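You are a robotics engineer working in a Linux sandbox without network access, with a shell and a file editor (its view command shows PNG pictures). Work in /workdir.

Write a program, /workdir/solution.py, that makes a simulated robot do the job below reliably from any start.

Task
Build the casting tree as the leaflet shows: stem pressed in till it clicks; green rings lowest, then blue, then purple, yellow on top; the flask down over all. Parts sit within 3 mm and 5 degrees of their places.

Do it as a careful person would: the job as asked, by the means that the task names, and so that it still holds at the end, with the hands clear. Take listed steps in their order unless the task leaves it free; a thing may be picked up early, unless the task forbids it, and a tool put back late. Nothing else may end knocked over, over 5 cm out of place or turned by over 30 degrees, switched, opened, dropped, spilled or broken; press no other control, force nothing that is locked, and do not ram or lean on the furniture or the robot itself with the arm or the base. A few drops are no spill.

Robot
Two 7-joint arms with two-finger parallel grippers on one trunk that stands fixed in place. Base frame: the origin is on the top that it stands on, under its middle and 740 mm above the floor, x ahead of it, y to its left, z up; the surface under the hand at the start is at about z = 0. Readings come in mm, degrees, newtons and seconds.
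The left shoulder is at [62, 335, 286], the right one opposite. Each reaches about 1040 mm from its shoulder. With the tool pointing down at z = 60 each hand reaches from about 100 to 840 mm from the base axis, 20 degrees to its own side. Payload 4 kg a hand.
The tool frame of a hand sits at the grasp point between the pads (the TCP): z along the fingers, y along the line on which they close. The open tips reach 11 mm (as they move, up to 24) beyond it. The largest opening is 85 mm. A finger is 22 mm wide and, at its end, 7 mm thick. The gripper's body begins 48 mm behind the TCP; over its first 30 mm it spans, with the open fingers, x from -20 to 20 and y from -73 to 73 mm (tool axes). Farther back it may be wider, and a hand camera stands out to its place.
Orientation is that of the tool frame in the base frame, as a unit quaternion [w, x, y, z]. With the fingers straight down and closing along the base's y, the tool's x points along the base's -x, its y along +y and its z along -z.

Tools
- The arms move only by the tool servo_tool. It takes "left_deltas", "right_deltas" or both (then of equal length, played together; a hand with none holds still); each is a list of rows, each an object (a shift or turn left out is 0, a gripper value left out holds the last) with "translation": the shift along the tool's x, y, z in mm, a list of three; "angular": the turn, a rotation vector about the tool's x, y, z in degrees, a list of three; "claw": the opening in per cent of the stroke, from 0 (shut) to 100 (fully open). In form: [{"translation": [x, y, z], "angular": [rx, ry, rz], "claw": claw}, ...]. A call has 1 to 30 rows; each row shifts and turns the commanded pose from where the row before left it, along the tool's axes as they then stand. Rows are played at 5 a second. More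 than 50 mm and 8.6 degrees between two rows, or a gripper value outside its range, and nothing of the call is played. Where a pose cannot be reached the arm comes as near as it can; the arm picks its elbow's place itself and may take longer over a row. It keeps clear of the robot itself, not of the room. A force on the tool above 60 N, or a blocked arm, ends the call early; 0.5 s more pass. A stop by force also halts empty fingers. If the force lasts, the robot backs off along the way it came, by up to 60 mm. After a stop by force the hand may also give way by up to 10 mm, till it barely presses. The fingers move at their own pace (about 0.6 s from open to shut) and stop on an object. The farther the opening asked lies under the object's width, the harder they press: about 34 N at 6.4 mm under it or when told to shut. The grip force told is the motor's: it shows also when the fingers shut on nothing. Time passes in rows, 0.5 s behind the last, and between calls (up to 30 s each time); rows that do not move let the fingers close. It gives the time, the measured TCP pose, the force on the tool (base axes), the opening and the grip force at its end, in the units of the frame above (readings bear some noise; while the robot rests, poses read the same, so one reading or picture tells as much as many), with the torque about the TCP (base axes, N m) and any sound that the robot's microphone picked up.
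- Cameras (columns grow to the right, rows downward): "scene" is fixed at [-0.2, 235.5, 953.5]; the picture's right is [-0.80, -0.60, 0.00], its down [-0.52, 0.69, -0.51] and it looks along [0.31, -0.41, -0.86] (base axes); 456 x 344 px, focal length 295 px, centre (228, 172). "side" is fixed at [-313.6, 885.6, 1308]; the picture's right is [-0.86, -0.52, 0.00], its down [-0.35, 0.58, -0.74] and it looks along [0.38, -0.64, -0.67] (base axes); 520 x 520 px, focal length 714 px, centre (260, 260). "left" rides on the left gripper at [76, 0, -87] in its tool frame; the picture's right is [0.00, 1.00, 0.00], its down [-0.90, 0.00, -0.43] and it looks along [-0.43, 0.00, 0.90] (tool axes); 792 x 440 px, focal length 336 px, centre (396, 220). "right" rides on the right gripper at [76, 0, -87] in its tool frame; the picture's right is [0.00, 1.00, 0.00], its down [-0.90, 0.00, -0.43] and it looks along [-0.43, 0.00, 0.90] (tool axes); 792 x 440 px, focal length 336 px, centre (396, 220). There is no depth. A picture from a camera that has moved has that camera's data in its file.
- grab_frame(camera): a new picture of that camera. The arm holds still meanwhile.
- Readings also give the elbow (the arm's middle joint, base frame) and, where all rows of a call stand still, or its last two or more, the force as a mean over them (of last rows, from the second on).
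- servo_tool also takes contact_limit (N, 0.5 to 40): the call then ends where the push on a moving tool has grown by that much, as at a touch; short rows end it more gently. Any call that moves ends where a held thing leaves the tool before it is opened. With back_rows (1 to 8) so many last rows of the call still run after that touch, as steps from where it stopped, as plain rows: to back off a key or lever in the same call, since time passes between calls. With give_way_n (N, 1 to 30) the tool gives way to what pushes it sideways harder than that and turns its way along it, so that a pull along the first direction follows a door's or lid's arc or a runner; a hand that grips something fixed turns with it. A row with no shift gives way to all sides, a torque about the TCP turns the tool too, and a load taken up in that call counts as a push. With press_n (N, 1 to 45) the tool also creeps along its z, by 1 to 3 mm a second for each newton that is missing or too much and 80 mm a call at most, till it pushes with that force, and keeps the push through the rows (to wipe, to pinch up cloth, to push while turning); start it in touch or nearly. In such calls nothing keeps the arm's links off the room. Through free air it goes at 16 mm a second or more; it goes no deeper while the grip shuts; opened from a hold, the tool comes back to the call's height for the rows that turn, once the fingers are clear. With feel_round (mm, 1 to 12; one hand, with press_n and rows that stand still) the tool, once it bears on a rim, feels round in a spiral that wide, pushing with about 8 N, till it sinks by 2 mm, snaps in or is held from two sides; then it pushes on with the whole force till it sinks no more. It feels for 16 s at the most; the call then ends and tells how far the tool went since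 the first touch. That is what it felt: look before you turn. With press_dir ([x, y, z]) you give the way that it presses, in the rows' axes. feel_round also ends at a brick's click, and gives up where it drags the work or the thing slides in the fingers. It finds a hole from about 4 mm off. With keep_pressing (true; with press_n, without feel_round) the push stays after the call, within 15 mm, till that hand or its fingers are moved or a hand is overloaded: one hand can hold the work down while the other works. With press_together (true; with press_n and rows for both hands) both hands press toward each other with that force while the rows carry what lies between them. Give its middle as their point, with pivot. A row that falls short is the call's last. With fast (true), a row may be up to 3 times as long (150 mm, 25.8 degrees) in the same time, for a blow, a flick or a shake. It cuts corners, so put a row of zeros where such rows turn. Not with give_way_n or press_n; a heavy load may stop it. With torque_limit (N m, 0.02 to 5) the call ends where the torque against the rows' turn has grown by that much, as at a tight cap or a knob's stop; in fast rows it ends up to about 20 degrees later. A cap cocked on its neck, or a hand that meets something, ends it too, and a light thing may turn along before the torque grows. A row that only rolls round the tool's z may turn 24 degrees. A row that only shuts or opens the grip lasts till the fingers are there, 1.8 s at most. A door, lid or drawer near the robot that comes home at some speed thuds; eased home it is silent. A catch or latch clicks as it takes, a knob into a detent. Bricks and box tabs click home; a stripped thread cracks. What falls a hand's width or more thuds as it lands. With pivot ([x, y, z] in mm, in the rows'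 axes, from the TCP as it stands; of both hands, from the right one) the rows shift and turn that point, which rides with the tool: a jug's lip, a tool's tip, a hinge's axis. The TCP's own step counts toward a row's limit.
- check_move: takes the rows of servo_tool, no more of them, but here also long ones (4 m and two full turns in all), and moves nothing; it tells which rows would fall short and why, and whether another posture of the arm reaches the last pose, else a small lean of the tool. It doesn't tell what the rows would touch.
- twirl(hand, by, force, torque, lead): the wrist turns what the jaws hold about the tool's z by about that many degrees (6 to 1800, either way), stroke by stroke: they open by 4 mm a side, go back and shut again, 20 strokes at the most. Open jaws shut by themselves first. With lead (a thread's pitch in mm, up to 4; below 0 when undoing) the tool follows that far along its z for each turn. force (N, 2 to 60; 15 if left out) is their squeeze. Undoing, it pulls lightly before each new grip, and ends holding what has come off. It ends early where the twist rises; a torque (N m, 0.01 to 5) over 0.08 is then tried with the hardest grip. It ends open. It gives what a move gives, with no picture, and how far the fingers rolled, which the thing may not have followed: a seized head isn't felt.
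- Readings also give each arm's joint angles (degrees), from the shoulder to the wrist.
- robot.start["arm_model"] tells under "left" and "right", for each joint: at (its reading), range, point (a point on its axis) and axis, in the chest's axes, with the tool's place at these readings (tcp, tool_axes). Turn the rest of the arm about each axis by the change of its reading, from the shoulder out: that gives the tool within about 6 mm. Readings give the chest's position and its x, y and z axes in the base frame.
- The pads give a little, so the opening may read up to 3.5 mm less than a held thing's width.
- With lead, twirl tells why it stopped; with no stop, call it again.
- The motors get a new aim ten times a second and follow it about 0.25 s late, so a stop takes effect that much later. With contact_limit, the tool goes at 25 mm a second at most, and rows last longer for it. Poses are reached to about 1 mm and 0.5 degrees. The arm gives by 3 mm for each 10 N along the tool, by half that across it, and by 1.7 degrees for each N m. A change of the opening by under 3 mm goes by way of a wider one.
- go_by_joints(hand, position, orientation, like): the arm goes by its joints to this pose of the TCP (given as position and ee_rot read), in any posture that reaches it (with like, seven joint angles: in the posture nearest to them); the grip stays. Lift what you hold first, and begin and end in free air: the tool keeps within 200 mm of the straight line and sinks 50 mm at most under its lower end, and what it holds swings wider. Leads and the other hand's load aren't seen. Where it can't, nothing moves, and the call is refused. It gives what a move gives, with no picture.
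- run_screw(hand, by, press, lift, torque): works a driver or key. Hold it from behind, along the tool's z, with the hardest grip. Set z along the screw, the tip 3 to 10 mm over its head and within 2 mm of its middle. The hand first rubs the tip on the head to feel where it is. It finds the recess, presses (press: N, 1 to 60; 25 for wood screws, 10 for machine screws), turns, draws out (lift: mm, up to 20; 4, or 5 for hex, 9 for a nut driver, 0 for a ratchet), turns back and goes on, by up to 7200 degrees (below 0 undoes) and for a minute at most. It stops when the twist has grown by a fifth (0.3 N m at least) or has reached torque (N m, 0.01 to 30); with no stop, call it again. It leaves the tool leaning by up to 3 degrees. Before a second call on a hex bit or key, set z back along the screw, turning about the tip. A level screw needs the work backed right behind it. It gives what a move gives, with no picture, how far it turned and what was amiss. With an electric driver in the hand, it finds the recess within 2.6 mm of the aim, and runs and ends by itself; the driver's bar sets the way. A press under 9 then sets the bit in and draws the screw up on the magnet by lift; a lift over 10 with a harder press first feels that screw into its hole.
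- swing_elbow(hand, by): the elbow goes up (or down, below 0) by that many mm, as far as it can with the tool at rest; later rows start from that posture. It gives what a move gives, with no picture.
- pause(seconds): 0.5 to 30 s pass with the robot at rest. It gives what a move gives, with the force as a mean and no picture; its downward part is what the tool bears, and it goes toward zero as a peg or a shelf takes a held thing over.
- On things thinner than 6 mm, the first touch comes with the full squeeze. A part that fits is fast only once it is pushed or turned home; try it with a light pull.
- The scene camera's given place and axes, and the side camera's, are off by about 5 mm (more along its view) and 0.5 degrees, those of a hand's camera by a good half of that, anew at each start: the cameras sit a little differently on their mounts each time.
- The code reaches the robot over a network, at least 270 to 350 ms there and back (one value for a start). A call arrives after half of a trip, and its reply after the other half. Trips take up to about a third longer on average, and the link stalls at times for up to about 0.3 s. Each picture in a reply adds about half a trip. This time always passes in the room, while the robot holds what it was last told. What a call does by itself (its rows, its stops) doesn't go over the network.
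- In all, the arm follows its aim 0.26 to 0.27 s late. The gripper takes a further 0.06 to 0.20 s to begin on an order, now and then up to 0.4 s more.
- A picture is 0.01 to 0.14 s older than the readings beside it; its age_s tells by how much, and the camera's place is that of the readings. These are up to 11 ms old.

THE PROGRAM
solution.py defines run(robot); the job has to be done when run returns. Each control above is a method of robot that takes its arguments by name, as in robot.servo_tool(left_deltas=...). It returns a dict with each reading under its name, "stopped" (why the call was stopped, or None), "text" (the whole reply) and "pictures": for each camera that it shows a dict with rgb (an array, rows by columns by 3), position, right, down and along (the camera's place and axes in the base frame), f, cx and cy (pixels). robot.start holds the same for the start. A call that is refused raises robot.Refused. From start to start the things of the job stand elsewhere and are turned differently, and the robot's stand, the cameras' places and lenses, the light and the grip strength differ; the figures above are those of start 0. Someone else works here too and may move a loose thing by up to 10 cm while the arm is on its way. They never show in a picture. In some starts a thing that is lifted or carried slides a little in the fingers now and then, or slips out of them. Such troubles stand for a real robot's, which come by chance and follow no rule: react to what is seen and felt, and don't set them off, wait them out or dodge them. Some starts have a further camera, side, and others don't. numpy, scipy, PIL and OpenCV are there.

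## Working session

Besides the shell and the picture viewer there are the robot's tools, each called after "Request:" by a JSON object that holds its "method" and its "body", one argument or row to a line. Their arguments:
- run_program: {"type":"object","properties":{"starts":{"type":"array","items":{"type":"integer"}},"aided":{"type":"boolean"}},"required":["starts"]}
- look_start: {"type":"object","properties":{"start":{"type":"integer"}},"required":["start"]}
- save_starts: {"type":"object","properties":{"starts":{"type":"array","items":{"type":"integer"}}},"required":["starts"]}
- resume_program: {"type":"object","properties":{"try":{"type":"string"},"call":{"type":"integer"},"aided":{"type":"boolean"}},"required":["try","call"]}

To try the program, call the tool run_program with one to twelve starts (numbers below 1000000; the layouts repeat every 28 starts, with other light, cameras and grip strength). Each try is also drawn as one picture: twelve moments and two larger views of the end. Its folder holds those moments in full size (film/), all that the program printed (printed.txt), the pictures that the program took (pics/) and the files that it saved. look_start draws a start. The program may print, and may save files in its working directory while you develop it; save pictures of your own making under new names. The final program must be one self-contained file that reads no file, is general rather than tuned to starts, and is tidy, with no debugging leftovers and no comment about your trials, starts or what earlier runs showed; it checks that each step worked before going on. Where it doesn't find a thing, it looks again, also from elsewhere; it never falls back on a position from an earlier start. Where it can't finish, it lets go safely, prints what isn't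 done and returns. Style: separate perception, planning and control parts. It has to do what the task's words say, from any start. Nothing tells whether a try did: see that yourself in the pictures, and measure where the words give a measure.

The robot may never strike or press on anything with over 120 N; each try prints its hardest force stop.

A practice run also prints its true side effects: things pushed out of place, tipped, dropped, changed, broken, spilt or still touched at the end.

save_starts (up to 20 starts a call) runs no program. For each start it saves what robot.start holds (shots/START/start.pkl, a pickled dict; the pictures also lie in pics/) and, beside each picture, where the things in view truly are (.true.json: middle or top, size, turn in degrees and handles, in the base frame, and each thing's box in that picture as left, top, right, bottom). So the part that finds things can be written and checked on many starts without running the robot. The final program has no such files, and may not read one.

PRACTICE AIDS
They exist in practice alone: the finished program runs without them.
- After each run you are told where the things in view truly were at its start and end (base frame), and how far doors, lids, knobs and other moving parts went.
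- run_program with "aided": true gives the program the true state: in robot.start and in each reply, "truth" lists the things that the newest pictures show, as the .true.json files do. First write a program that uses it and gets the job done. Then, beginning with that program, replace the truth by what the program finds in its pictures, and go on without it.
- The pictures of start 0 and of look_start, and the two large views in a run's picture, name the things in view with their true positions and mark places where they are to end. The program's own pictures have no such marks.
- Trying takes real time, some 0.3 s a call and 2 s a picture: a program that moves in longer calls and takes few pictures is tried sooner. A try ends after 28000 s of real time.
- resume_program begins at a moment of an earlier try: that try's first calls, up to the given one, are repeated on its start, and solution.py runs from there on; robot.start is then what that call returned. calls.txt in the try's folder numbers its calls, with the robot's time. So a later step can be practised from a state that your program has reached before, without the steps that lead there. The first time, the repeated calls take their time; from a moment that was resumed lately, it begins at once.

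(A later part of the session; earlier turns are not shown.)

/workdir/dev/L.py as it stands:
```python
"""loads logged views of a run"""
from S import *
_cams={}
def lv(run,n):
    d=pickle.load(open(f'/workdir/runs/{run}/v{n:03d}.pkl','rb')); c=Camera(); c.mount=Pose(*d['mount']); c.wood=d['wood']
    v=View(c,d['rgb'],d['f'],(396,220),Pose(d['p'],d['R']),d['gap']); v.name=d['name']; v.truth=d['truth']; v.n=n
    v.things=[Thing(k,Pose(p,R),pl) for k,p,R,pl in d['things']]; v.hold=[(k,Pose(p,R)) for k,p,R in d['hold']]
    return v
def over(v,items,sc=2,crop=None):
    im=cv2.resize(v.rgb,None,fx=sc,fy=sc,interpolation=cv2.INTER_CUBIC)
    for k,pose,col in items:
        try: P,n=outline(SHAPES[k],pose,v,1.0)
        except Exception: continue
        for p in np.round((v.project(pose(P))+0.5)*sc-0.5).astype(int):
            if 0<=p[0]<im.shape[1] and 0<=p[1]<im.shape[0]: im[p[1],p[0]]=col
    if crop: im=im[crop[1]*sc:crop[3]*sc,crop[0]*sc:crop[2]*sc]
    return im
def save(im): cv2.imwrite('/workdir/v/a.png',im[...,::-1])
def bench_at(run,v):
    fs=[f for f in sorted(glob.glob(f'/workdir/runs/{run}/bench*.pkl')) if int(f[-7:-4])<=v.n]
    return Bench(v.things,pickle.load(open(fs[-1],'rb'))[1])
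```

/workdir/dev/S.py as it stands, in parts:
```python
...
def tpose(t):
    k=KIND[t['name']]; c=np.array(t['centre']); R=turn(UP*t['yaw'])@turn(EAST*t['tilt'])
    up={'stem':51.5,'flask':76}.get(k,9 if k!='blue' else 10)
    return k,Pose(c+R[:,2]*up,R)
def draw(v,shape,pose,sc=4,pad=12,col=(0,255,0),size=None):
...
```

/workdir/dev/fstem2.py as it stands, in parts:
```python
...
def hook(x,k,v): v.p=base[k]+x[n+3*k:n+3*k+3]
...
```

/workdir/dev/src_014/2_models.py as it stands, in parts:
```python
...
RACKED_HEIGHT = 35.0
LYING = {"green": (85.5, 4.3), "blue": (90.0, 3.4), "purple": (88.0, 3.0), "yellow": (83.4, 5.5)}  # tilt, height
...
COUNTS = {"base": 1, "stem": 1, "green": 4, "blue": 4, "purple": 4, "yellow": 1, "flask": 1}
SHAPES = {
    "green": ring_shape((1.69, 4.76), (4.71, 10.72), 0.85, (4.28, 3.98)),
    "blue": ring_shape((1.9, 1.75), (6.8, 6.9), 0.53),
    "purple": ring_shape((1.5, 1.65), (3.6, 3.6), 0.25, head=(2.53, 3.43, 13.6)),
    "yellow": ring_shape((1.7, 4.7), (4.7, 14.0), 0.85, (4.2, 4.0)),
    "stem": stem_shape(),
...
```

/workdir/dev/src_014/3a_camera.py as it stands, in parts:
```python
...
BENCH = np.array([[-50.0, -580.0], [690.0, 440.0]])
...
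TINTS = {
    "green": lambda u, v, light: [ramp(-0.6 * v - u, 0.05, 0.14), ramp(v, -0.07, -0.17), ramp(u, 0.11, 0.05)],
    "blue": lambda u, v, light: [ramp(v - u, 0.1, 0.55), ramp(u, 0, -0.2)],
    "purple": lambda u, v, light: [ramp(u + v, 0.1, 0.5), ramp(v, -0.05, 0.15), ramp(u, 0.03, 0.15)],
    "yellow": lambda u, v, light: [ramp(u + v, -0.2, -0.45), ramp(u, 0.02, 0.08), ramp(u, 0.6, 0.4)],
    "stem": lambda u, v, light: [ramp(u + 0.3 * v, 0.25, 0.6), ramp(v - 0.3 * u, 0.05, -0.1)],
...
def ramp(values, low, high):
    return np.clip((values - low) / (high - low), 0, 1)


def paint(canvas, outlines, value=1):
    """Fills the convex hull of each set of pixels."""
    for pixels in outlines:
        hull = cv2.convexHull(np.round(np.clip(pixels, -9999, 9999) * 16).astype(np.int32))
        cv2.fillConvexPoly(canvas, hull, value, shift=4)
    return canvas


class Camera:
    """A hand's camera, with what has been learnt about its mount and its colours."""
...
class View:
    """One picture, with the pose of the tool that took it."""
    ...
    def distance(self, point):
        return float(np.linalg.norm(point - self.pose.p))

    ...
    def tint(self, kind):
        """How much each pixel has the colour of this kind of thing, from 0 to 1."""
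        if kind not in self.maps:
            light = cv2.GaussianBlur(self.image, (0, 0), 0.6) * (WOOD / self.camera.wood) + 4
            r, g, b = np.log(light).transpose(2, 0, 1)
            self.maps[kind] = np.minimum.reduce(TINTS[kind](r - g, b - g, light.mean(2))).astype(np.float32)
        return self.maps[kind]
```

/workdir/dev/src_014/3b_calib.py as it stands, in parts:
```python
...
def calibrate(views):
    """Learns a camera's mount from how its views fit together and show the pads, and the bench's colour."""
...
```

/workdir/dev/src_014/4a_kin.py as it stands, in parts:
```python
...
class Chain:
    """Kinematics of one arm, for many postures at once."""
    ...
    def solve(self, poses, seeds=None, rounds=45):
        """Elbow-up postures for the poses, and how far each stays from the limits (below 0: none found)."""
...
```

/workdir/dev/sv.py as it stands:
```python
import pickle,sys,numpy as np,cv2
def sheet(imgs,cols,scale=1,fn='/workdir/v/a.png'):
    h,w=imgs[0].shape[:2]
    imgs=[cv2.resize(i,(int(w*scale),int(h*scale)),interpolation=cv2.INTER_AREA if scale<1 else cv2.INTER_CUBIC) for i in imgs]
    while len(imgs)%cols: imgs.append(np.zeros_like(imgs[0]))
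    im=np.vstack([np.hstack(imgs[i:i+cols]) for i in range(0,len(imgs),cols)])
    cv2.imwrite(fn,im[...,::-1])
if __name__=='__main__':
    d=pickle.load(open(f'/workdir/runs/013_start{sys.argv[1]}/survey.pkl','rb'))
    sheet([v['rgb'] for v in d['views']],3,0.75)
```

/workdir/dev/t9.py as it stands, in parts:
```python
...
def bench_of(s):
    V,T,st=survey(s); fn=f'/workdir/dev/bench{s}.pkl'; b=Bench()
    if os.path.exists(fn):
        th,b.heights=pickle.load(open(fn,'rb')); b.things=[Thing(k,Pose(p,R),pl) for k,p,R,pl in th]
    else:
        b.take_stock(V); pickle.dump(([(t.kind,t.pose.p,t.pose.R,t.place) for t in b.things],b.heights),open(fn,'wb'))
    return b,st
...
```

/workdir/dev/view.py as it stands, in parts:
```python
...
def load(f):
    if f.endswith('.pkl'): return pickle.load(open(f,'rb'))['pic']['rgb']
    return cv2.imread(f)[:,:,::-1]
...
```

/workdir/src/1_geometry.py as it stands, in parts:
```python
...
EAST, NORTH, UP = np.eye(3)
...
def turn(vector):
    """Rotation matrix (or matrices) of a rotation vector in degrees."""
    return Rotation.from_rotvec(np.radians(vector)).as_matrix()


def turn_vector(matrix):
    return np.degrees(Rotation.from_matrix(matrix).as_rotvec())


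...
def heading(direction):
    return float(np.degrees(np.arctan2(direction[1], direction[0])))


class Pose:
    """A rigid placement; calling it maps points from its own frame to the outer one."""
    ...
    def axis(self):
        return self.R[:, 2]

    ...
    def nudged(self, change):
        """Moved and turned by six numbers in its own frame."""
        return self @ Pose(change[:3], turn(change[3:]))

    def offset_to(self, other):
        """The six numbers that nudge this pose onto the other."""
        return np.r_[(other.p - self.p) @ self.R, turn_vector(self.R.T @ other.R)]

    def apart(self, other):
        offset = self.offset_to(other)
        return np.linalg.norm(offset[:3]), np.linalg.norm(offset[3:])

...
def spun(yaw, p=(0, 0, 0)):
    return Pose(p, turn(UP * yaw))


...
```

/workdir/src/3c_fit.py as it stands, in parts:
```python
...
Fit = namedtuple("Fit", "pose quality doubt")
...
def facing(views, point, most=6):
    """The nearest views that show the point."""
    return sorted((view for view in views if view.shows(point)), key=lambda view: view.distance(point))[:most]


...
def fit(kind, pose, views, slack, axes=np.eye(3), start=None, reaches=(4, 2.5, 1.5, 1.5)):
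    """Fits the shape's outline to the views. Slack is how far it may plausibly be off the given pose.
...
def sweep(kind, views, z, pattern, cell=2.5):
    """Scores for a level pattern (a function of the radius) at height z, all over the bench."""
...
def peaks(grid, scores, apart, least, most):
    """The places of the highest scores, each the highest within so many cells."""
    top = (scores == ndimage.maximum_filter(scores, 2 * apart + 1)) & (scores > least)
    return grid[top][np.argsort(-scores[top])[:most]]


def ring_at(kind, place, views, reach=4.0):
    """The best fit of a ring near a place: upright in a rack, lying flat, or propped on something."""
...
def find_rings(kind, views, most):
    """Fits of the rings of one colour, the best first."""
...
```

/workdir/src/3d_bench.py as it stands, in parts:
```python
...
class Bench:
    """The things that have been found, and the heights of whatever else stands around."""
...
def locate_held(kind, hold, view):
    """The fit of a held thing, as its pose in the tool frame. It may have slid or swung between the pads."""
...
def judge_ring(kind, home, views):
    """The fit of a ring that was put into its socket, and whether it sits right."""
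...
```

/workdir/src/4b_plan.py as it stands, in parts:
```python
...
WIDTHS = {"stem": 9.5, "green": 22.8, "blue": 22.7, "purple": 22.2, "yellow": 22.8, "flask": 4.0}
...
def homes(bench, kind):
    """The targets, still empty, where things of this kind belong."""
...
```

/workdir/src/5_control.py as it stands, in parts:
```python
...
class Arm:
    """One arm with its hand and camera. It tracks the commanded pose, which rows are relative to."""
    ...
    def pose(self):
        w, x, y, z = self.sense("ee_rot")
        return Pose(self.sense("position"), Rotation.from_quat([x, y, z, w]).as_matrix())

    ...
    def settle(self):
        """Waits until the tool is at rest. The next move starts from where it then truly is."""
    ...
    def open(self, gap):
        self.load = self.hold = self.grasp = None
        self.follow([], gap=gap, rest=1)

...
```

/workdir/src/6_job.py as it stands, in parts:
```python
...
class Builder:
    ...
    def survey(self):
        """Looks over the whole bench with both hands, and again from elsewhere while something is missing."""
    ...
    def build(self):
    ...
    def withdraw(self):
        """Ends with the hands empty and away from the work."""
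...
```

Request:
{"method": "run_program", "body": {
  "starts": [0,2,3,7],
  "aided": true
}}

```text
start 0: the program ran to its end; ended at 134 s after 55 calls; force stops 0; side effects: none; picture: runs/015_start0/film.png
truly, at the start (base frame, mm): signet ring pattern middle [184.0, 71.0, 26.0], turned -97.0 degrees; signet ring pattern middle [174.0, 30.0, 26.0], turned -109.0 degrees; signet ring pattern middle [164.0, -11.0, 26.0], turned -101.0 degrees; signet ring pattern middle [154.0, -52.0, 26.0], turned -113.0 degrees; plain band pattern middle [229.0, 60.0, 25.0], turned -97.0 degrees; plain band pattern middle [219.0, 19.0, 25.0], turned -109.0 degrees; plain band pattern middle [209.0, -22.0, 25.0], turned -101.0 degrees; plain band pattern middle [199.0, -63.0, 25.0], turned -113.0 degrees; claw ring pattern middle [285.0, -270.0, 26.0], turned -80.0 degrees; claw ring pattern middle [287.0, -312.0, 26.0], turned -92.0 degrees; crest ring pattern middle [161.0, -209.0, 4.0], turned -85.0 degrees; casting flask middle [492.0, -448.0, 76.0], turned 159.0 degrees; wax stem middle [412.0, -265.0, 58.0], turned -146.0 degrees; green case middle [359.0, -655.0, 13.0], turned -87.0 degrees; casting tree leaflet middle [593.0, -40.0, 133.0], turned -98.0 degrees; blue case middle [279.0, -650.0, 13.0], turned -94.0 degrees
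truly, at the end (base frame, mm): signet ring pattern middle [184.0, 71.0, 26.0], turned -97.0 degrees; signet ring pattern middle [174.0, 30.0, 26.0], turned -109.0 degrees; signet ring pattern middle [164.0, -11.0, 26.0], turned -101.0 degrees; signet ring pattern middle [154.0, -52.0, 26.0], turned -113.0 degrees; plain band pattern middle [229.0, 60.0, 25.0], turned -97.0 degrees; plain band pattern middle [219.0, 19.0, 25.0], turned -109.0 degrees; plain band pattern middle [209.0, -22.0, 25.0], turned -101.0 degrees; plain band pattern middle [199.0, -63.0, 25.0], turned -113.0 degrees; claw ring pattern middle [285.0, -270.0, 26.0], turned -80.0 degrees; claw ring pattern middle [287.0, -312.0, 26.0], turned -92.0 degrees; claw ring pattern middle [290.0, -354.0, 26.0], turned -84.0 degrees; claw ring pattern middle [292.0, -396.0, 26.0], turned -96.0 degrees; crest ring pattern middle [161.0, -209.0, 4.0], turned -85.0 degrees; casting flask middle [492.0, -448.0, 76.0], turned 159.0 degrees; wax stem middle [412.0, -265.0, 58.0], turned -146.0 degrees; green case middle [359.0, -655.0, 13.0], turned -87.0 degrees
truly, parts that move: mailer left lid wing turns from 90 (shut) to 0 (open) degrees: 0 at the start, 0 to 0 on the way, 0 at the end
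293, in go
    self.travel(arm, goal, gap, high)
    ~~~~~~~~~~~^^^^^^^^^^^^^^^^^^^^^^
  File "solution.py", line 1647, in g
    r = f(*a, **k)
  File "solution.py", line 1300, in travel
    rows = plan_route(None if high else Scene(self.bench), arm.chain, arm.joints, arm.aim, goal, balls, step)
  File "solution.py", line 1113, in plan_route
    heights = [0] * (scene is not None and distance + 3 * angle < 70) + [lowest + 40 * k for k in (0, 1, 2, 3, 4, -1)]
              ~~~~^~~~~~~~~~~~~~~~~~~~~~~~~~~~~~~~~~~~~~~~~~~~~~~~~~~
TypeError: can't multiply sequence by non-int of type 'numpy.bool'

start 2: the program ran to its end; ended at 334 s after 160 calls; force stops 0; side effects: none; picture: runs/015_start2/film.png
truly, at the start (base frame, mm): signet ring pattern middle [152.0, 87.0, 26.0], turned -54.0 degrees; signet ring pattern middle [172.0, 50.0, 26.0], turned -66.0 degrees; signet ring pattern middle [193.0, 14.0, 26.0], turned -58.0 degrees; signet ring pattern middle [214.0, -23.0, 26.0], turned -70.0 degrees; plain band pattern middle [192.0, 109.0, 25.0], turned -54.0 degrees; plain band pattern middle [213.0, 73.0, 25.0], turned -66.0 degrees; plain band pattern middle [233.0, 36.0, 25.0], turned -58.0 degrees; plain band pattern middle [254.0, 0.0, 25.0], turned -70.0 degrees; claw ring pattern middle [319.0, -293.0, 26.0], turned -57.0 degrees; claw ring pattern middle [338.0, -330.0, 26.0], turned -69.0 degrees; claw ring pattern middle [357.0, -368.0, 26.0], turned -61.0 degrees; claw ring pattern middle [376.0, -405.0, 26.0], turned -73.0 degrees; crest ring pattern middle [453.0, -189.0, 4.0], turned 1.0 degrees; casting flask middle [329.0, -510.0, 76.0], turned 92.0 degrees; wax stem middle [443.0, -113.0, 58.0], turned -138.0 degrees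; casting tree leaflet middle [604.0, -123.0, 133.0], turned -90.0 degrees
truly, at the end (base frame, mm): signet ring pattern middle [152.0, 87.0, 26.0], turned -54.0 degrees; signet ring pattern middle [172.0, 50.0, 26.0], turned -66.0 degrees; signet ring pattern middle [193.0, 14.0, 26.0], turned -58.0 degrees; signet ring pattern middle [214.0, -23.0, 26.0], turned -70.0 degrees; plain band pattern middle [192.0, 109.0, 25.0], turned -54.0 degrees; plain band pattern middle [213.0, 73.0, 25.0], turned -66.0 degrees; plain band pattern middle [233.0, 36.0, 25.0], turned -58.0 degrees; plain band pattern middle [254.0, 0.0, 25.0], turned -70.0 degrees; claw ring pattern middle [319.0, -293.0, 26.0], turned -57.0 degrees; claw ring pattern middle [338.0, -330.0, 26.0], turned -69.0 degrees; claw ring pattern middle [357.0, -368.0, 26.0], turned -61.0 degrees; claw ring pattern middle [376.0, -405.0, 26.0], turned -73.0 degrees; crest ring pattern middle [453.0, -189.0, 4.0], turned 1.0 degrees; casting flask middle [329.0, -510.0, 76.0], turned 92.0 degrees; wax stem middle [443.0, -113.0, 58.0], turned -138.0 degrees; window frame middle [269.0, 295.0, 6.0], turned -90.0 degrees
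293, in go
    self.travel(arm, goal, gap, high)
    ~~~~~~~~~~~^^^^^^^^^^^^^^^^^^^^^^
  File "solution.py", line 1647, in g
    r = f(*a, **k)
  File "solution.py", line 1300, in travel
    rows = plan_route(None if high else Scene(self.bench), arm.chain, arm.joints, arm.aim, goal, balls, step)
  File "solution.py", line 1113, in plan_route
    heights = [0] * (scene is not None and distance + 3 * angle < 70) + [lowest + 40 * k for k in (0, 1, 2, 3, 4, -1)]
              ~~~~^~~~~~~~~~~~~~~~~~~~~~~~~~~~~~~~~~~~~~~~~~~~~~~~~~~
TypeError: can't multiply sequence by non-int of type 'numpy.bool'

start 3: the program ran to its end; ended at 103 s after 55 calls; force stops 0; side effects: none; picture: runs/015_start3/film.png
truly, at the start (base frame, mm): signet ring pattern middle [231.0, 238.0, 26.0], turned -108.0 degrees; signet ring pattern middle [213.0, 200.0, 26.0], turned -120.0 degrees; signet ring pattern middle [195.0, 162.0, 26.0], turned -112.0 degrees; signet ring pattern middle [177.0, 124.0, 26.0], turned -124.0 degrees; plain band pattern middle [272.0, 218.0, 25.0], turned -108.0 degrees; plain band pattern middle [236.0, 142.0, 25.0], turned -112.0 degrees; crest ring pattern middle [597.0, -273.0, 4.0], turned -22.0 degrees; casting flask middle [415.0, -383.0, 76.0], turned 22.0 degrees; wax stem middle [313.0, 27.0, 58.0], turned -44.0 degrees; stem rest middle [419.0, 100.0, 9.0], turned -90.0 degrees; thumb nut middle [484.0, 415.0, 8.0], turned 90.0 degrees; casting tree leaflet middle [603.0, -12.0, 133.0], turned -92.0 degrees; window frame middle [389.0, 395.0, 6.0], turned -90.0 degrees; thumb nut middle [484.0, 490.0, 8.0], turned 90.0 degrees; drilled block middle [225.0, 171.0, 8.0], turned -115.0 degrees; window frame middle [269.0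, 395.0, 6.0], turned -90.0 degrees
truly, at the end (base frame, mm): signet ring pattern middle [231.0, 238.0, 26.0], turned -108.0 degrees; signet ring pattern middle [213.0, 200.0, 26.0], turned -120.0 degrees; signet ring pattern middle [195.0, 162.0, 26.0], turned -112.0 degrees; signet ring pattern middle [177.0, 124.0, 26.0], turned -124.0 degrees; plain band pattern middle [272.0, 218.0, 25.0], turned -108.0 degrees; plain band pattern middle [254.0, 180.0, 25.0], turned -120.0 degrees; plain band pattern middle [236.0, 142.0, 25.0], turned -112.0 degrees; plain band pattern middle [219.0, 104.0, 25.0], turned -124.0 degrees; claw ring pattern middle [208.0, -121.0, 26.0], turned -96.0 degrees; claw ring pattern middle [198.0, -162.0, 26.0], turned -108.0 degrees; claw ring pattern middle [189.0, -203.0, 26.0], turned -100.0 degrees; claw ring pattern middle [179.0, -244.0, 26.0], turned -112.0 degrees; crest ring pattern middle [597.0, -273.0, 4.0], turned -22.0 degrees; casting flask middle [415.0, -383.0, 76.0], turned 22.0 degrees; wax stem middle [313.0, 27.0, 58.0], turned -44.0 degrees; drilled block middle [225.0, 171.0, 8.0], turned -115.0 degrees
truly, parts that move: mailer left back ear turns from 90 (shut) to 0 (open) degrees: 0 at the start, 0 to 0 on the way, 0 at the end; mailer left lid wing turns from 90 (shut) to 0 (open) degrees: 0 at the start, 0 to 0 on the way, 0 at the end; mailer left side turns from 90 (shut) to 0 (open) degrees: 0 at the start, 0 to 0 on the way, 0 at the end
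293, in go
    self.travel(arm, goal, gap, high)
    ~~~~~~~~~~~^^^^^^^^^^^^^^^^^^^^^^
  File "solution.py", line 1647, in g
    r = f(*a, **k)
  File "solution.py", line 1300, in travel
    rows = plan_route(None if high else Scene(self.bench), arm.chain, arm.joints, arm.aim, goal, balls, step)
  File "solution.py", line 1113, in plan_route
    heights = [0] * (scene is not None and distance + 3 * angle < 70) + [lowest + 40 * k for k in (0, 1, 2, 3, 4, -1)]
              ~~~~^~~~~~~~~~~~~~~~~~~~~~~~~~~~~~~~~~~~~~~~~~~~~~~~~~~
TypeError: can't multiply sequence by non-int of type 'numpy.bool'

start 7: the program ran to its end; ended at 102 s after 54 calls; force stops 0; side effects: none; picture: runs/015_start7/film.png
truly, at the start (base frame, mm): signet ring pattern middle [225.0, 191.0, 26.0], turned -83.0 degrees; signet ring pattern middle [234.0, 150.0, 26.0], turned -75.0 degrees; signet ring pattern middle [243.0, 109.0, 26.0], turned -87.0 degrees; plain band pattern middle [261.0, 242.0, 25.0], turned -71.0 degrees; plain band pattern middle [270.0, 201.0, 25.0], turned -83.0 degrees; plain band pattern middle [279.0, 160.0, 25.0], turned -75.0 degrees; plain band pattern middle [288.0, 119.0, 25.0], turned -87.0 degrees; claw ring pattern middle [215.0, -159.0, 26.0], turned -77.0 degrees; claw ring pattern middle [219.0, -200.0, 26.0], turned -89.0 degrees; claw ring pattern middle [224.0, -242.0, 26.0], turned -81.0 degrees; claw ring pattern middle [229.0, -284.0, 26.0], turned -93.0 degrees; crest ring pattern middle [42.0, -136.0, 4.0], turned -105.0 degrees; casting flask middle [385.0, -258.0, 76.0], turned 157.0 degrees; wax stem middle [387.0, -40.0, 58.0], turned 176.0 degrees; casting tree leaflet middle [546.0, 133.0, 133.0], turned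 -91.0 degrees; thumb nut middle [434.0, 465.0, 8.0], turned 90.0 degrees
truly, at the end (base frame, mm): signet ring pattern middle [216.0, 232.0, 26.0], turned -71.0 degrees; signet ring pattern middle [225.0, 191.0, 26.0], turned -83.0 degrees; signet ring pattern middle [234.0, 150.0, 26.0], turned -75.0 degrees; signet ring pattern middle [243.0, 109.0, 26.0], turned -87.0 degrees; plain band pattern middle [261.0, 242.0, 25.0], turned -71.0 degrees; plain band pattern middle [270.0, 201.0, 25.0], turned -83.0 degrees; plain band pattern middle [279.0, 160.0, 25.0], turned -75.0 degrees; plain band pattern middle [288.0, 119.0, 25.0], turned -87.0 degrees; claw ring pattern middle [215.0, -159.0, 26.0], turned -77.0 degrees; claw ring pattern middle [219.0, -200.0, 26.0], turned -89.0 degrees; claw ring pattern middle [224.0, -242.0, 26.0], turned -81.0 degrees; claw ring pattern middle [229.0, -284.0, 26.0], turned -93.0 degrees; crest ring pattern middle [42.0, -136.0, 4.0], turned -105.0 degrees; casting flask middle [385.0, -258.0, 76.0], turned 157.0 degrees; wax stem middle [387.0, -40.0, 58.0], turned 176.0 degrees; casting tree leaflet middle [546.0, 133.0, 133.0], turned -91.0 degrees
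truly, parts that move: mailer left lid wing turns from 90 (shut) to 0 (open) degrees: 0 at the start, 0 to 0 on the way, 0 at the end
293, in go
    self.travel(arm, goal, gap, high)
    ~~~~~~~~~~~^^^^^^^^^^^^^^^^^^^^^^
  File "solution.py", line 1647, in g
    r = f(*a, **k)
  File "solution.py", line 1300, in travel
    rows = plan_route(None if high else Scene(self.bench), arm.chain, arm.joints, arm.aim, goal, balls, step)
  File "solution.py", line 1113, in plan_route
    heights = [0] * (scene is not None and distance + 3 * angle < 70) + [lowest + 40 * k for k in (0, 1, 2, 3, 4, -1)]
              ~~~~^~~~~~~~~~~~~~~~~~~~~~~~~~~~~~~~~~~~~~~~~~~~~~~~~~~
TypeError: can't multiply sequence by non-int of type 'numpy.bool'
```

```bash
cd /workdir && python3 - <<'EOF'
f='src/4b_plan.py'; s=open(f).read()
s=s.replace('''    heights = [0] * (scene is not None and distance + 3 * angle < 70) + [lowest + 40 * k for k in (0, 1, 2, 3, 4, -1)]
''','''    heights = ([0] if scene and distance + 3 * angle < 70 else []) + [lowest + 40 * k for k in (0, 1, 2, 3, 4, -1)]
''')
open(f,'w').write(s)
EOF
cat > dev/dry.py <<'EOF'
"""dry run: perfect kinematic robot, perception mocked"""
import S
from S import *
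from t9 import bench_of
class Fake:
    class Refused(Exception): pass
    def __init__(s,st):
        s.start=st; s.r=dict(st); s.ch={n:Chain(st['arm_model'][n],st['chest position'],1) for n in('left','right')}; s.p={}; s.t=0; s.short=0
        for n in s.ch:
            w,x,y,z=st[n+'_ee_rot']; s.p[n]=Pose(st[n+'_position'],Rotation.from_quat([x,y,z,w]).as_matrix())
    def out(s,stop=None,heard=None):
        for n,p in s.p.items():
            x,y,z,w=Rotation.from_matrix(p.R).as_quat(); s.r[n+'_position']=p.p; s.r[n+'_ee_rot']=[w,x,y,z]
        s.t+=0.9; s.r.update(stopped=stop,heard=heard,time=s.t); return dict(s.r)
    def pause(s,seconds): s.t+=seconds; return s.out()
    def servo_tool(s,contact_limit=None,**k):
        (key,rows),=k.items(); n=key[:-7]; arm=[a for a in s.b.arms if a.name==n][0]; assert 1<=len(rows)<=30
        stop=heard=None
        for r in rows:
            d,a=np.linalg.norm(r['translation']),np.linalg.norm(r['angular']); assert d<=50 and a<=8.6,(d,a)
            s.t+=max(.2,d/25 if contact_limit else 0)
            s.p[n]=s.p[n].nudged(np.r_[r['translation'],r['angular']])
            if 'claw' in r:
                g=r['claw']*.85
                if g==0: g=WIDTHS[min((t for t in s.b.bench.things if t.kind!='base'),key=lambda t:np.linalg.norm(t.skin-s.p[n]([0,0,17]),axis=1).min()).kind]
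                s.r[n+'_finger_gap']=g
            if d>6 or a>1:
                q,sl=s.ch[n].solve([s.p[n]],np.array(s.r[n+'_joint angles']),10); s.r[n+'_joint angles']=q[0]; s.short+=sl[0]<0
            if contact_limit and arm.load:
                at=s.p[n]@arm.hold
                if any(np.linalg.norm(at.p-h.p)<3 and (at.p-h.p)@h.axis<0 for h,_ in homes(s.b.bench,arm.load.kind)): stop,heard='as was asked','snap'; break
                if at(SHAPES[arm.load.kind].skin)[:,2].min()<0: stop='as was asked'; break
        return s.out(stop,heard)
def dry(s,bench=None,hook=None):
    b,st=bench or bench_of(s); rb=Fake(st); B=Builder(rb); rb.b=B; t0=time.time(); out=[]
    S.Arm.look=lambda a:a.settle(); S.calibrate=lambda v:None
    def stock(self,views):
        if not self.things: self.things,self.heights=b.things,b.heights
    S.Bench.take_stock=stock; S.locate=lambda t,v:Fit(t.pose,1,0); S.locate_held=lambda k,h,v:Fit(h,1,0); S.fit=lambda k,p,*a,**kw:Fit(p,1,0)
    S.judge_ring=lambda k,h,v:(Fit(h,1,0),True); S.has_gone=lambda f,v:False
    S.ring_at=lambda k,pl,v,r:Fit(spun(heading(B.last.pose.axis)+90,np.r_[pl[:2],LYING[k][1]])@Pose(R=turn(EAST*LYING[k][0])),1,0)
    ch=B.choose
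    def choose(k):
        r=ch(k); B.last=r[0]; out.append(f"{r[0].kind[0]}{r[1].arm.name[0]}{r[1].cost:.0f}{'' if r[2] else '*'}"); return r
    B.choose=choose
    if hook: hook(B)
    try: B.build()
    except Stuck as e: print('STUCK',e)
    B.withdraw(); print(s,' '.join(out),'short',rb.short,'sim',round(rb.t),'cpu',round(time.time()-t0),flush=True)
if __name__=='__main__':
    for s in map(int,sys.argv[1:]): dry(s)
EOF
cd dev; export OMP_NUM_THREADS=1 OPENBLAS_NUM_THREADS=1; (timeout 550 python3 dry.py 2 3 6 7 8 10 > d1.txt 2>&1 &) ; timeout 550 python3 dry.py 11 12 18 23 25 27 2>&1 | tail -30 | cut -c1-200; cat d1.txt | tail -30| cut -c1-200; grep STOCK ../runs/015_start2/log.txt | cut -c1-100
```

```text
Trying again: no green part was found
Trying again: no green part was found
Trying again: no green part was found
Trying again: no green part was found
Trying again: no green part was found
Trying again: no green part was found
Trying again: no green part was found
Trying again: no green part was found
Trying again: no green part was found
STUCK no green part was found
12 sl2 gl3 gl4 gl3 short 0 sim 3949 cpu 140
18 sl2 gl5 gl5 gl5 gl4 bl4 bl5 br5 bl4 pl5 pl3 pl5 pl3 yl11 fr2 short 0 sim 1204 cpu 64
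23 sl2 gl5 gl6 gl6 gr4 br5 br5 br5 br4 pr4 pr4 pr4 pr3 yr8 fr2 short 0 sim 1181 cpu 66
Trying again: no green part was found
Trying again: no green part was found
Trying again: no green part was found
Trying again: no green part was found
Trying again: no green part was found
Trying again: no green part was found
Trying again: no green part was found
Trying again: no green part was found
Trying again: no green part was found
Trying again: no green part was found
Trying again: no green part was found
Trying again: no green part was found
Trying again: no green part was found
Trying again: no green part was found
Trying again: no green part was found
STUCK no green part was found
25 sl1 gl3 gl5 gl3 short 0 sim 3950 cpu 119
2 sl2 gl4 gl5 gr5 gr4 br4 br4 br5 bl3 pr4 pr4 pr5 pr3 yr6 fr2 short 0 sim 1182 cpu 74
3 sl1 gl5 gl5 gl5 gl4 bl4 bl4 br5 br3 pr4 pr5 pl3 pl3 yr5 fr2 short 0 sim 1206 cpu 71
6 sl1 gl5 gl5 gl5 gr4 br4 br5 br5 br3 pr4 pr5 pl5 pl3 yl12 fr2 short 0 sim 1192 cpu 71
7 sl1 gl5 gl5 gr5 gr3 br4 br5 bl5 bl3 pl4 pl4 pl5 pl4 yl6 fr2 short 0 sim 1193 cpu 63
8 sl2 gl5 gl5 gl5 gl5 bl4 bl4 br5 bl4 pl4 pl4 pr5 pr3 yr5 fr2 short 0 sim 1180 cpu 61
10 sr2 gr5 gr5 gl5 gl3 bl4 bl5 br5 br3 pr4 pr5 pl6 pl3 yl6 fl2 short 0 sim 1206 cpu 64
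[  99.9   201] STOCK missing ['green'] [('base', [350.0, -151.0, -1.0]), ('stem', [443.0, -113.0, 10
[ 216.4   362] STOCK missing ['green'] [('base', [350.0, -151.0, -1.0]), ('stem', [443.0, -113.0, 10
[ 333.6   531] STOCK missing [] [('base', [350.0, -151.0, -1.0]), ('stem', [443.0, -113.0, 109.0]), 
```

```bash
cd /workdir/dev && export OMP_NUM_THREADS=1 OPENBLAS_NUM_THREADS=1; cat > t24.py <<'EOF'
from L import *
def load(run,ns):
    V=[lv(run,n) for n in ns]; last=sorted(glob.glob(f'/workdir/runs/{run}/v*.pkl'))
    for name in('left','right'):
        vs=[v for v in V if v.name==name]; c=Camera()
        for v in vs: v.camera=c
        calibrate(vs)
    T={}
    for v in V:
        for t in v.truth: T[(t['name'],tuple(np.round(np.array(t['centre'])/6)))]=t
    return V,list(T.values())
if __name__=='__main__':
  for V,T in (load('015_start2',range(1,13)),survey(12)[:2],survey(25)[:2]):
    tr=[tpose(t)[1] for t in T if t['name'].startswith('signet')]
    print([p.p.round() for p in tr][:6])
    sweeps=[sweep('green',V,z,lambda r:(r<14)*1.0-(np.abs(r-21)<3)) for z in (4,19,RACKED_HEIGHT)]
    grids,scores=map(np.array,zip(*sweeps)); level=scores.argmax(0)[None]; grid=np.take_along_axis(grids,level[...,None],0)[0]
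    for pl in peaks(grid,scores.max(0),7,0.12,9):
        f=ring_at('green',pl,facing(V,pl)); i,j=np.round((pl[:2]-BENCH[0])/2.5).astype(int)
        print('  ',pl,scores[:,i,j],round(f.quality,2),f.pose.p.round(),round(f.pose.axis[2],2),round(min(np.linalg.norm(f.pose.p-p.p) for p in tr),1))
EOF
python3 t24.py
```

```text
[array([152.,  87.,  35.]), array([172.,  50.,  35.]), array([193.,  14.,  35.]), array([214., -23.,  35.])]
   [147.5  87.5  35. ] [0.08 0.25 0.5 ] 0.61 [153.  87.  35.] 1.0 0.9
   [210. -25.  35.] [0.   0.22 0.48] 0.22 [214. -22.  35.] 1.0 1.1
   [170.   52.5  35. ] [0.05 0.21 0.46] 0.5 [173.  50.  35.] 1.0 1.5
   [190.  15.  35.] [0.1  0.21 0.45] 0.51 [194.  14.  35.] 1.0 1.2
[array([243.,  82.,  35.]), array([250.,  41.,  35.]), array([257.,  -1.,  35.]), array([264., -42.,  35.])]
   [260. -40.  35.] [0.12 0.25 0.5 ] 0.64 [265. -42.  35.] 1.0 0.7
   [240.  85.  35.] [0.15 0.28 0.5 ] 0.78 [244.  82.  35.] 1.0 0.6
   [245.   42.5  35. ] [0.13 0.27 0.49] 0.08 [242.  44.  35.] 1.0 9.0
   [252.5   2.5  35. ] [0.18 0.27 0.49] 0.57 [257.  -0.  35.] 1.0 0.8
   [482.5 317.5   4. ] [0.34 0.32 0.2 ] 0.17 [481. 318.  10.] 0.39 335.5
[array([217., 132.,  35.]), array([210.,  91.,  35.]), array([203.,  50.,  35.]), array([196.,   8.,  35.])]
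   [ 360. -550.   35.] [0.58 0.41 0.59] 0.04 [ 366. -544.   35.] 1.0 577.8
   [212.5 135.   35. ] [0.07 0.24 0.54] 0.63 [217. 132.  34.] 1.0 0.6
   [205.   92.5  35. ] [0.05 0.21 0.53] 0.63 [210.  91.  34.] 1.0 1.0
   [197.5  50.   35. ] [0.02 0.19 0.5 ] 0.13 [195.  50.  35.] 1.0 7.8
   [190.  10.  35.] [0.02 0.23 0.48] 0.45 [196.   8.  35.] 1.0 0.6
```

```bash
cd /workdir/dev && export OMP_NUM_THREADS=1 OPENBLAS_NUM_THREADS=1; cat > t25.py <<'EOF'
from t24 import *
ims=[]
for (V,T),pl in ((load('015_start2',range(1,13)),[210,-25,35]),(survey(12)[:2],[245,42.5,35]),(survey(25)[:2],[197.5,50,35])):
    pl=np.array(pl,float); vs=facing(V,pl); f=ring_at('green',pl,vs)
    tr=min((tpose(t)[1] for t in T if t['name'].startswith('signet')),key=lambda p:np.linalg.norm(p.p-pl))
    g=fit('green',tr,vs,[4,4,.4,.4,.4,12],reaches=(2.5,1.5,1.5)); print(f.quality,heading(f.pose.R[:,0]),'from truth',g.quality,heading(g.pose.R[:,0]),heading(tr.R[:,0]),[round(v.distance(pl)) for v in vs])
    row=[draw(v,SHAPES['green'],f.pose,size=220,col=(255,0,0),pad=14) for v in vs]
    row2=[]
    for v in vs:
        w=View(v.camera,np.repeat((v.tint('green')*255).astype(np.uint8)[...,None],3,2),v.focal,(396,220),v.tool,v.gap); row2.append(draw(w,SHAPES['green'],f.pose,size=220,col=(255,0,0),pad=14))
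    ims+=row+[row[0]*0]*(6-len(row))+row2+[row[0]*0]*(6-len(row))
sheet(ims,6)
EOF
python3 t25.py
```

```text
0.21721311475409835 113.61613837795343 from truth 0.4386317907444668 -68.37869227732803 -70.0 [433, 454, 455, 463, 567, 577]
0.07633587786259542 130.0231223860213 from truth 0.5748502994011976 -86.02148189376872 -85.0 [414, 450, 461, 468, 520, 543]
0.13272727272727272 75.84959294496286 from truth 0.48741007194244607 -95.91949518114464 -97.0 [435, 471, 482, 489, 541, 574]
```

View /workdir/v/a.png

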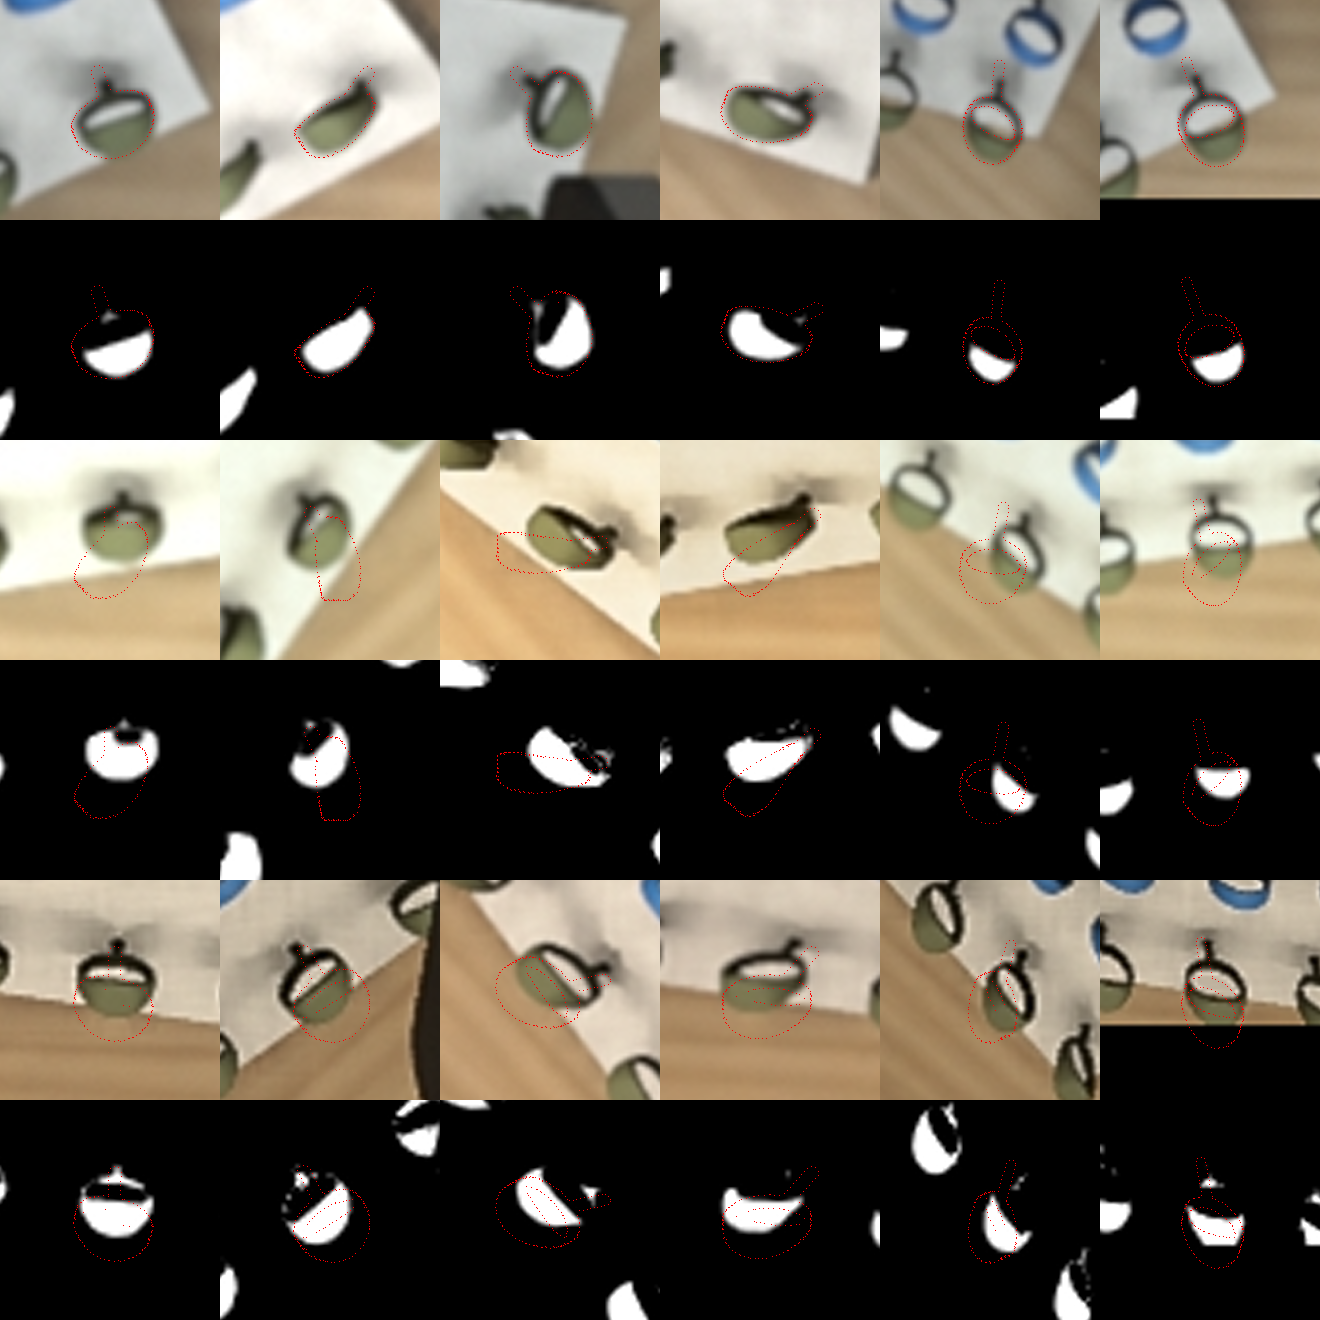

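```bash
cd /workdir && export OMP_NUM_THREADS=1 OPENBLAS_NUM_THREADS=1; python3 - <<'EOF'
f='src/3a_camera.py'; s=open(f).read()
s=s.replace('''            self.maps[kind] = np.minimum.reduce(TINTS[kind](r - g, b - g, light.mean(2))).astype(np.float32)
''','''            tint = np.minimum.reduce(TINTS[kind](r - g, b - g, light.mean(2))).astype(np.float32)
            self.maps[kind] = with_shaded_lines(tint, light.mean(2)) if kind == "green" else tint
''')
s=s.replace('''def paint(''','''def with_shaded_lines(tint, light):
    """Adds thin dark lines near the tint: a dull colour does not show on narrow parts that lie in shade."""
    lines = ramp(np.log(cv2.morphologyEx(light, cv2.MORPH_CLOSE, np.ones((9, 9))) / light), 0.2, 0.55)
    near = cv2.dilate(cv2.erode(tint, np.ones((3, 3))), cv2.getStructuringElement(cv2.MORPH_ELLIPSE, (25, 25)))
    return np.maximum(tint, np.minimum(lines, near)).astype(np.float32)


def paint(''')
open(f,'w').write(s)
EOF
cd dev; cat > t26.py <<'EOF'
from t24 import *
for s in sys.argv[2:]:
    V,T=load(s,range(1,13)) if '_' in s else survey(int(s))[:2]; kind=sys.argv[1]
    tr=[tpose(t)[1] for t in T if KIND.get(t['name'])==kind]; t0=time.time(); out=[]
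    for f in find_rings(kind,V,COUNTS[kind]):
        p=min(tr,key=lambda p:np.linalg.norm(f.pose.p-p.p)); d=np.linalg.norm(f.pose.p-p.p)
        out.append(f"{f.quality:.2f}/{d:.1f}/{min(f.pose.apart(p@spun(y))[1] for y in(0,180)):.0f}" if d<12 else f"x{f.quality:.2f}")
    print(s,' '.join(out),round(time.time()-t0),flush=True)
EOF
(python3 t26.py green 2 3 6 7 8 10 015_start2 015_start0 > d1.txt &); python3 t26.py green 11 12 18 23 25 27 015_start3 015_start7; sleep 5; cat d1.txt
```

```text
11 0.84/1.2/0 0.83/1.3/1 0.75/1.0/2 0.70/0.8/1 x0.17 x0.15 6
12 0.88/1.0/1 0.86/0.9/2 0.85/1.1/2 0.85/0.6/1 x0.09 5
18 0.90/0.8/0 0.89/0.5/1 0.88/0.8/0 0.84/0.7/1 x0.10 x0.02 x0.01 6
23 0.88/0.4/1 0.88/0.5/0 0.87/0.6/1 0.86/1.0/1 x0.07 x0.04 x0.04 7
25 0.87/1.0/1 0.83/0.8/0 0.82/0.5/0 0.82/0.6/0 x0.06 x0.05 x0.00 7
27 0.88/0.7/1 0.88/0.9/0 0.87/0.9/0 0.85/1.0/1 x0.08 6
015_start3 0.90/0.3/1 0.90/0.4/1 0.89/0.3/0 0.88/0.2/0 x0.10 x0.08 x0.05 7
015_start7 0.91/0.8/0 0.90/0.8/1 0.89/0.9/1 0.89/0.9/2 x0.15 x0.07 6
2 0.78/0.9/3 0.76/1.0/3 0.75/1.8/5 0.71/1.3/4 5
3 0.91/0.5/0 0.90/0.4/1 0.90/0.3/1 0.89/0.2/0 x0.06 x0.06 x0.04 7
6 0.91/1.0/1 0.91/0.6/1 0.90/0.6/1 0.89/0.7/1 x0.07 x0.04 x0.02 6
7 0.85/0.9/1 0.85/1.0/1 0.83/0.9/1 0.80/1.1/4 x0.09 5
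8 0.90/1.2/1 0.90/0.9/1 0.89/1.2/1 0.89/1.1/1 x0.06 x0.03 x0.02 7
10 0.90/0.8/0 0.90/0.8/0 0.89/0.5/1 0.89/1.1/0 x0.08 6
015_start2 0.79/1.6/5 0.78/1.0/3 0.77/0.9/3 0.76/1.3/5 5
015_start0 0.88/0.6/1 0.86/0.6/1 0.84/0.4/1 0.84/0.7/1 x0.00 6
```

```bash
cd /workdir/dev; export OMP_NUM_THREADS=1 OPENBLAS_NUM_THREADS=1; (python3 t26.py yellow 2 3 6 7 8 10 015_start2 015_start0 > d1.txt &); python3 t26.py yellow 11 12 18 23 25 27 015_start3 015_start7; sleep 3; cat d1.txt; cat > t27.py <<'EOF'
from L import *
for n in (20,21,24,25,28,29,32,33):
    v=lv('014_start0',n); k,h=v.hold[0]; f=locate_held(k,h,v); print(n,round(f.quality,2),(f.pose.p-h.p).round(1),turn_vector(f.pose.R@h.R.T).round(1))
for n in (22,26,30,34):
    v=lv('014_start0',n); st=[t for t in v.things if t.kind=='stem'][0]
    for t in v.things:
        if t.kind=='green' and t.place=='built':
            home=t.pose@Pose(-UP*31.3,turn(-EAST*5*np.sign(t.pose.R[2,1])))@Pose(UP*31)
            f,r=judge_ring('green',home,[v]); print(n,round(f.quality,2),r,t.pose.offset_to(f.pose).round(1),end=' | ')
    print()
EOF
python3 t27.py
```

```text
11 0.57/0.9/2 x0.24 x0.06 5
12 0.59/0.5/1 x0.29 x0.29 x0.11 6
18 0.66/1.1/12 x0.25 x0.10 x0.03 6
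23 0.60/1.0/3 x0.15 x0.05 5
25 0.53/1.0/1 x0.29 x0.10 x0.05 6
27 0.61/0.7/0 x0.08 5
015_start3 0.50/0.5/1 x0.29 x0.09 5
015_start7 0.42/1.3/2 x0.14 3
2 0.52/0.4/1 x0.39 x0.28 x0.10 7
3 0.51/0.9/2 x0.34 x0.07 5
6 0.60/1.3/20 x0.29 x0.08 5
7 0.49/3.0/7 x0.14 4
8 0.51/0.8/1 x0.27 x0.09 5
10 0.66/0.6/0 x0.13 x0.10 x0.00 6
015_start2 0.53/0.5/1 x0.32 x0.29 x0.09 7
20 0.92 [-0.7  0.2  0.9] [0.1 0.8 0.2]
21 0.79 [-0.3  0.   0.4] [-0.1 -0.1  0. ]
24 0.91 [-0.4 -0.6  0.6] [ 0.1 -0.   0.2]
25 0.7 [-0.5 -0.   0.5] [ 0.   0.5 -0.2]
28 0.9 [-0.2  0.4  0.4] [-0.3 -0.1 -0.4]
29 0.72 [-0.6  0.1  0.8] [0.1 0.6 0.4]
32 0.91 [-0.6  0.4  1.1] [0.2 1.  0.6]
33 0.75 [-0.3 -0.   0.3] [-0.1  0.3 -0.1]
22 0.51 True [ 0.3  0.3 -0.1 -0.2 -2.1  0.5] | 
26 0.5 True [-0.2  0.1 -0.2  0.1 -1.9  0.4] | 26 0.57 True [-0.1  0.5 -0.2  0.4  1.5 -0.3] | 
30 0.53 True [-0.2  0.1 -0.3  0.8 -0.8 -0.5] | 30 0.57 True [ 0.1  0.3 -0.1  0.4  1.8 -0.6] | 30 0.54 True [-0.3  0.7 -0.4 -0.4 -1.2 -0.9] | 
34 0.51 True [-0.2  0.3 -0.2  0.6 -2.4  0.8] | 34 0.46 True [ 0.8  0.5 -0.8 -0.1 -0.9 -1.4] | 34 0.6 True [ 0.4  0.  -0.   0.3  0.9 -0. ] | 34 0.48 True [-0.8  0.3 -0.6  1.1 -0.2  1.1] | 
```

```bash
cd /workdir; export OMP_NUM_THREADS=1 OPENBLAS_NUM_THREADS=1; python3 - <<'EOF'
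f='src/3a_camera.py'; s=open(f).read()
s=s.replace('''    lines = ramp(np.log(cv2.morphologyEx(light, cv2.MORPH_CLOSE, np.ones((9, 9))) / light), 0.2, 0.55)
''','''    around = cv2.morphologyEx(light, cv2.MORPH_CLOSE, np.ones((9, 9)))
    lines = ramp(np.log(around / light), 0.2, 0.55) * ramp(around, 95, 130)
''').replace('if kind == "green" else tint','if kind in ("green", "yellow") else tint')
open(f,'w').write(s)
EOF
cd dev; (python3 t26.py yellow 2 3 6 7 8 10 015_start2 015_start0 > d1.txt;  python3 t26.py green 2 11 12 25 015_start2 >> d1.txt )& python3 t26.py yellow 11 12 18 23 25 27 015_start3 015_start7; python3 t27.py | tail -4; wait; cat d1.txt
```

```text
11 0.55/1.0/2 x0.20 x0.07 6
12 0.57/0.1/1 x0.26 x0.21 x0.10 8
18 0.45/0.6/2 x0.23 x0.10 x0.00 7
23 0.57/1.2/1 x0.14 x0.05 6
25 0.50/1.0/1 x0.22 x0.10 x0.05 7
27 0.56/0.6/1 x0.07 6
015_start3 0.50/0.6/1 x0.24 x0.03 5
015_start7 0.48/3.4/8 x0.13 x0.11 x0.10 8
22 0.62 True [ 0.2  0.4 -0.2 -0.1 -0.   0.2] | 
26 0.65 True [-0.3  0.2 -0.2  0.2  0.1 -0.2] | 26 0.64 True [-0.1  0.5 -0.2  0.4  0.3 -0.4] | 
30 0.62 True [-0.2  0.  -0.3  0.6 -0.6 -0.3] | 30 0.65 True [ 0.   0.2 -0.2  0.2  1.  -0.9] | 30 0.64 True [-0.4  0.6 -0.4 -0.7 -0.3 -0.7] | 
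34 0.6 True [-0.2  0.3 -0.2  0.5 -1.7  0.5] | 34 0.53 True [ 0.8  0.5 -0.7 -0.6  0.6 -1.4] | 34 0.68 True [ 0.4 -0.  -0.1  0.1  0.3 -0.2] | 34 0.56 True [-0.8  0.2 -0.6  0.6 -0.7  1.2] | 
2 0.49/0.7/2 x0.39 x0.22 x0.10 7
3 0.49/0.9/2 x0.29 x0.06 6
6 0.54/1.0/14 x0.28 x0.08 6
7 0.54/3.5/10 x0.10 x0.09 x0.09 7
8 0.46/1.1/1 x0.18 x0.09 x0.03 8
10 0.64/1.7/5 x0.21 x0.11 x0.00 7
015_start2 0.50/0.6/1 x0.31 x0.20 x0.09 8
015_start0 0.52/0.5/0 x0.27 x0.22 x0.05 6
2 0.79/0.9/3 0.77/1.0/3 0.73/1.7/5 0.71/1.3/4 6
11 0.84/1.2/0 0.83/1.3/1 0.74/1.0/2 0.70/0.8/1 x0.23 x0.10 6
12 0.88/1.0/0 0.87/1.0/2 0.87/0.6/1 0.85/1.1/2 x0.09 6
25 0.87/1.0/1 0.83/1.0/1 0.82/0.5/0 0.82/0.6/0 x0.05 x0.03 6
015_start2 0.78/1.0/3 0.78/1.6/4 0.77/0.9/3 0.76/1.3/3 5
```

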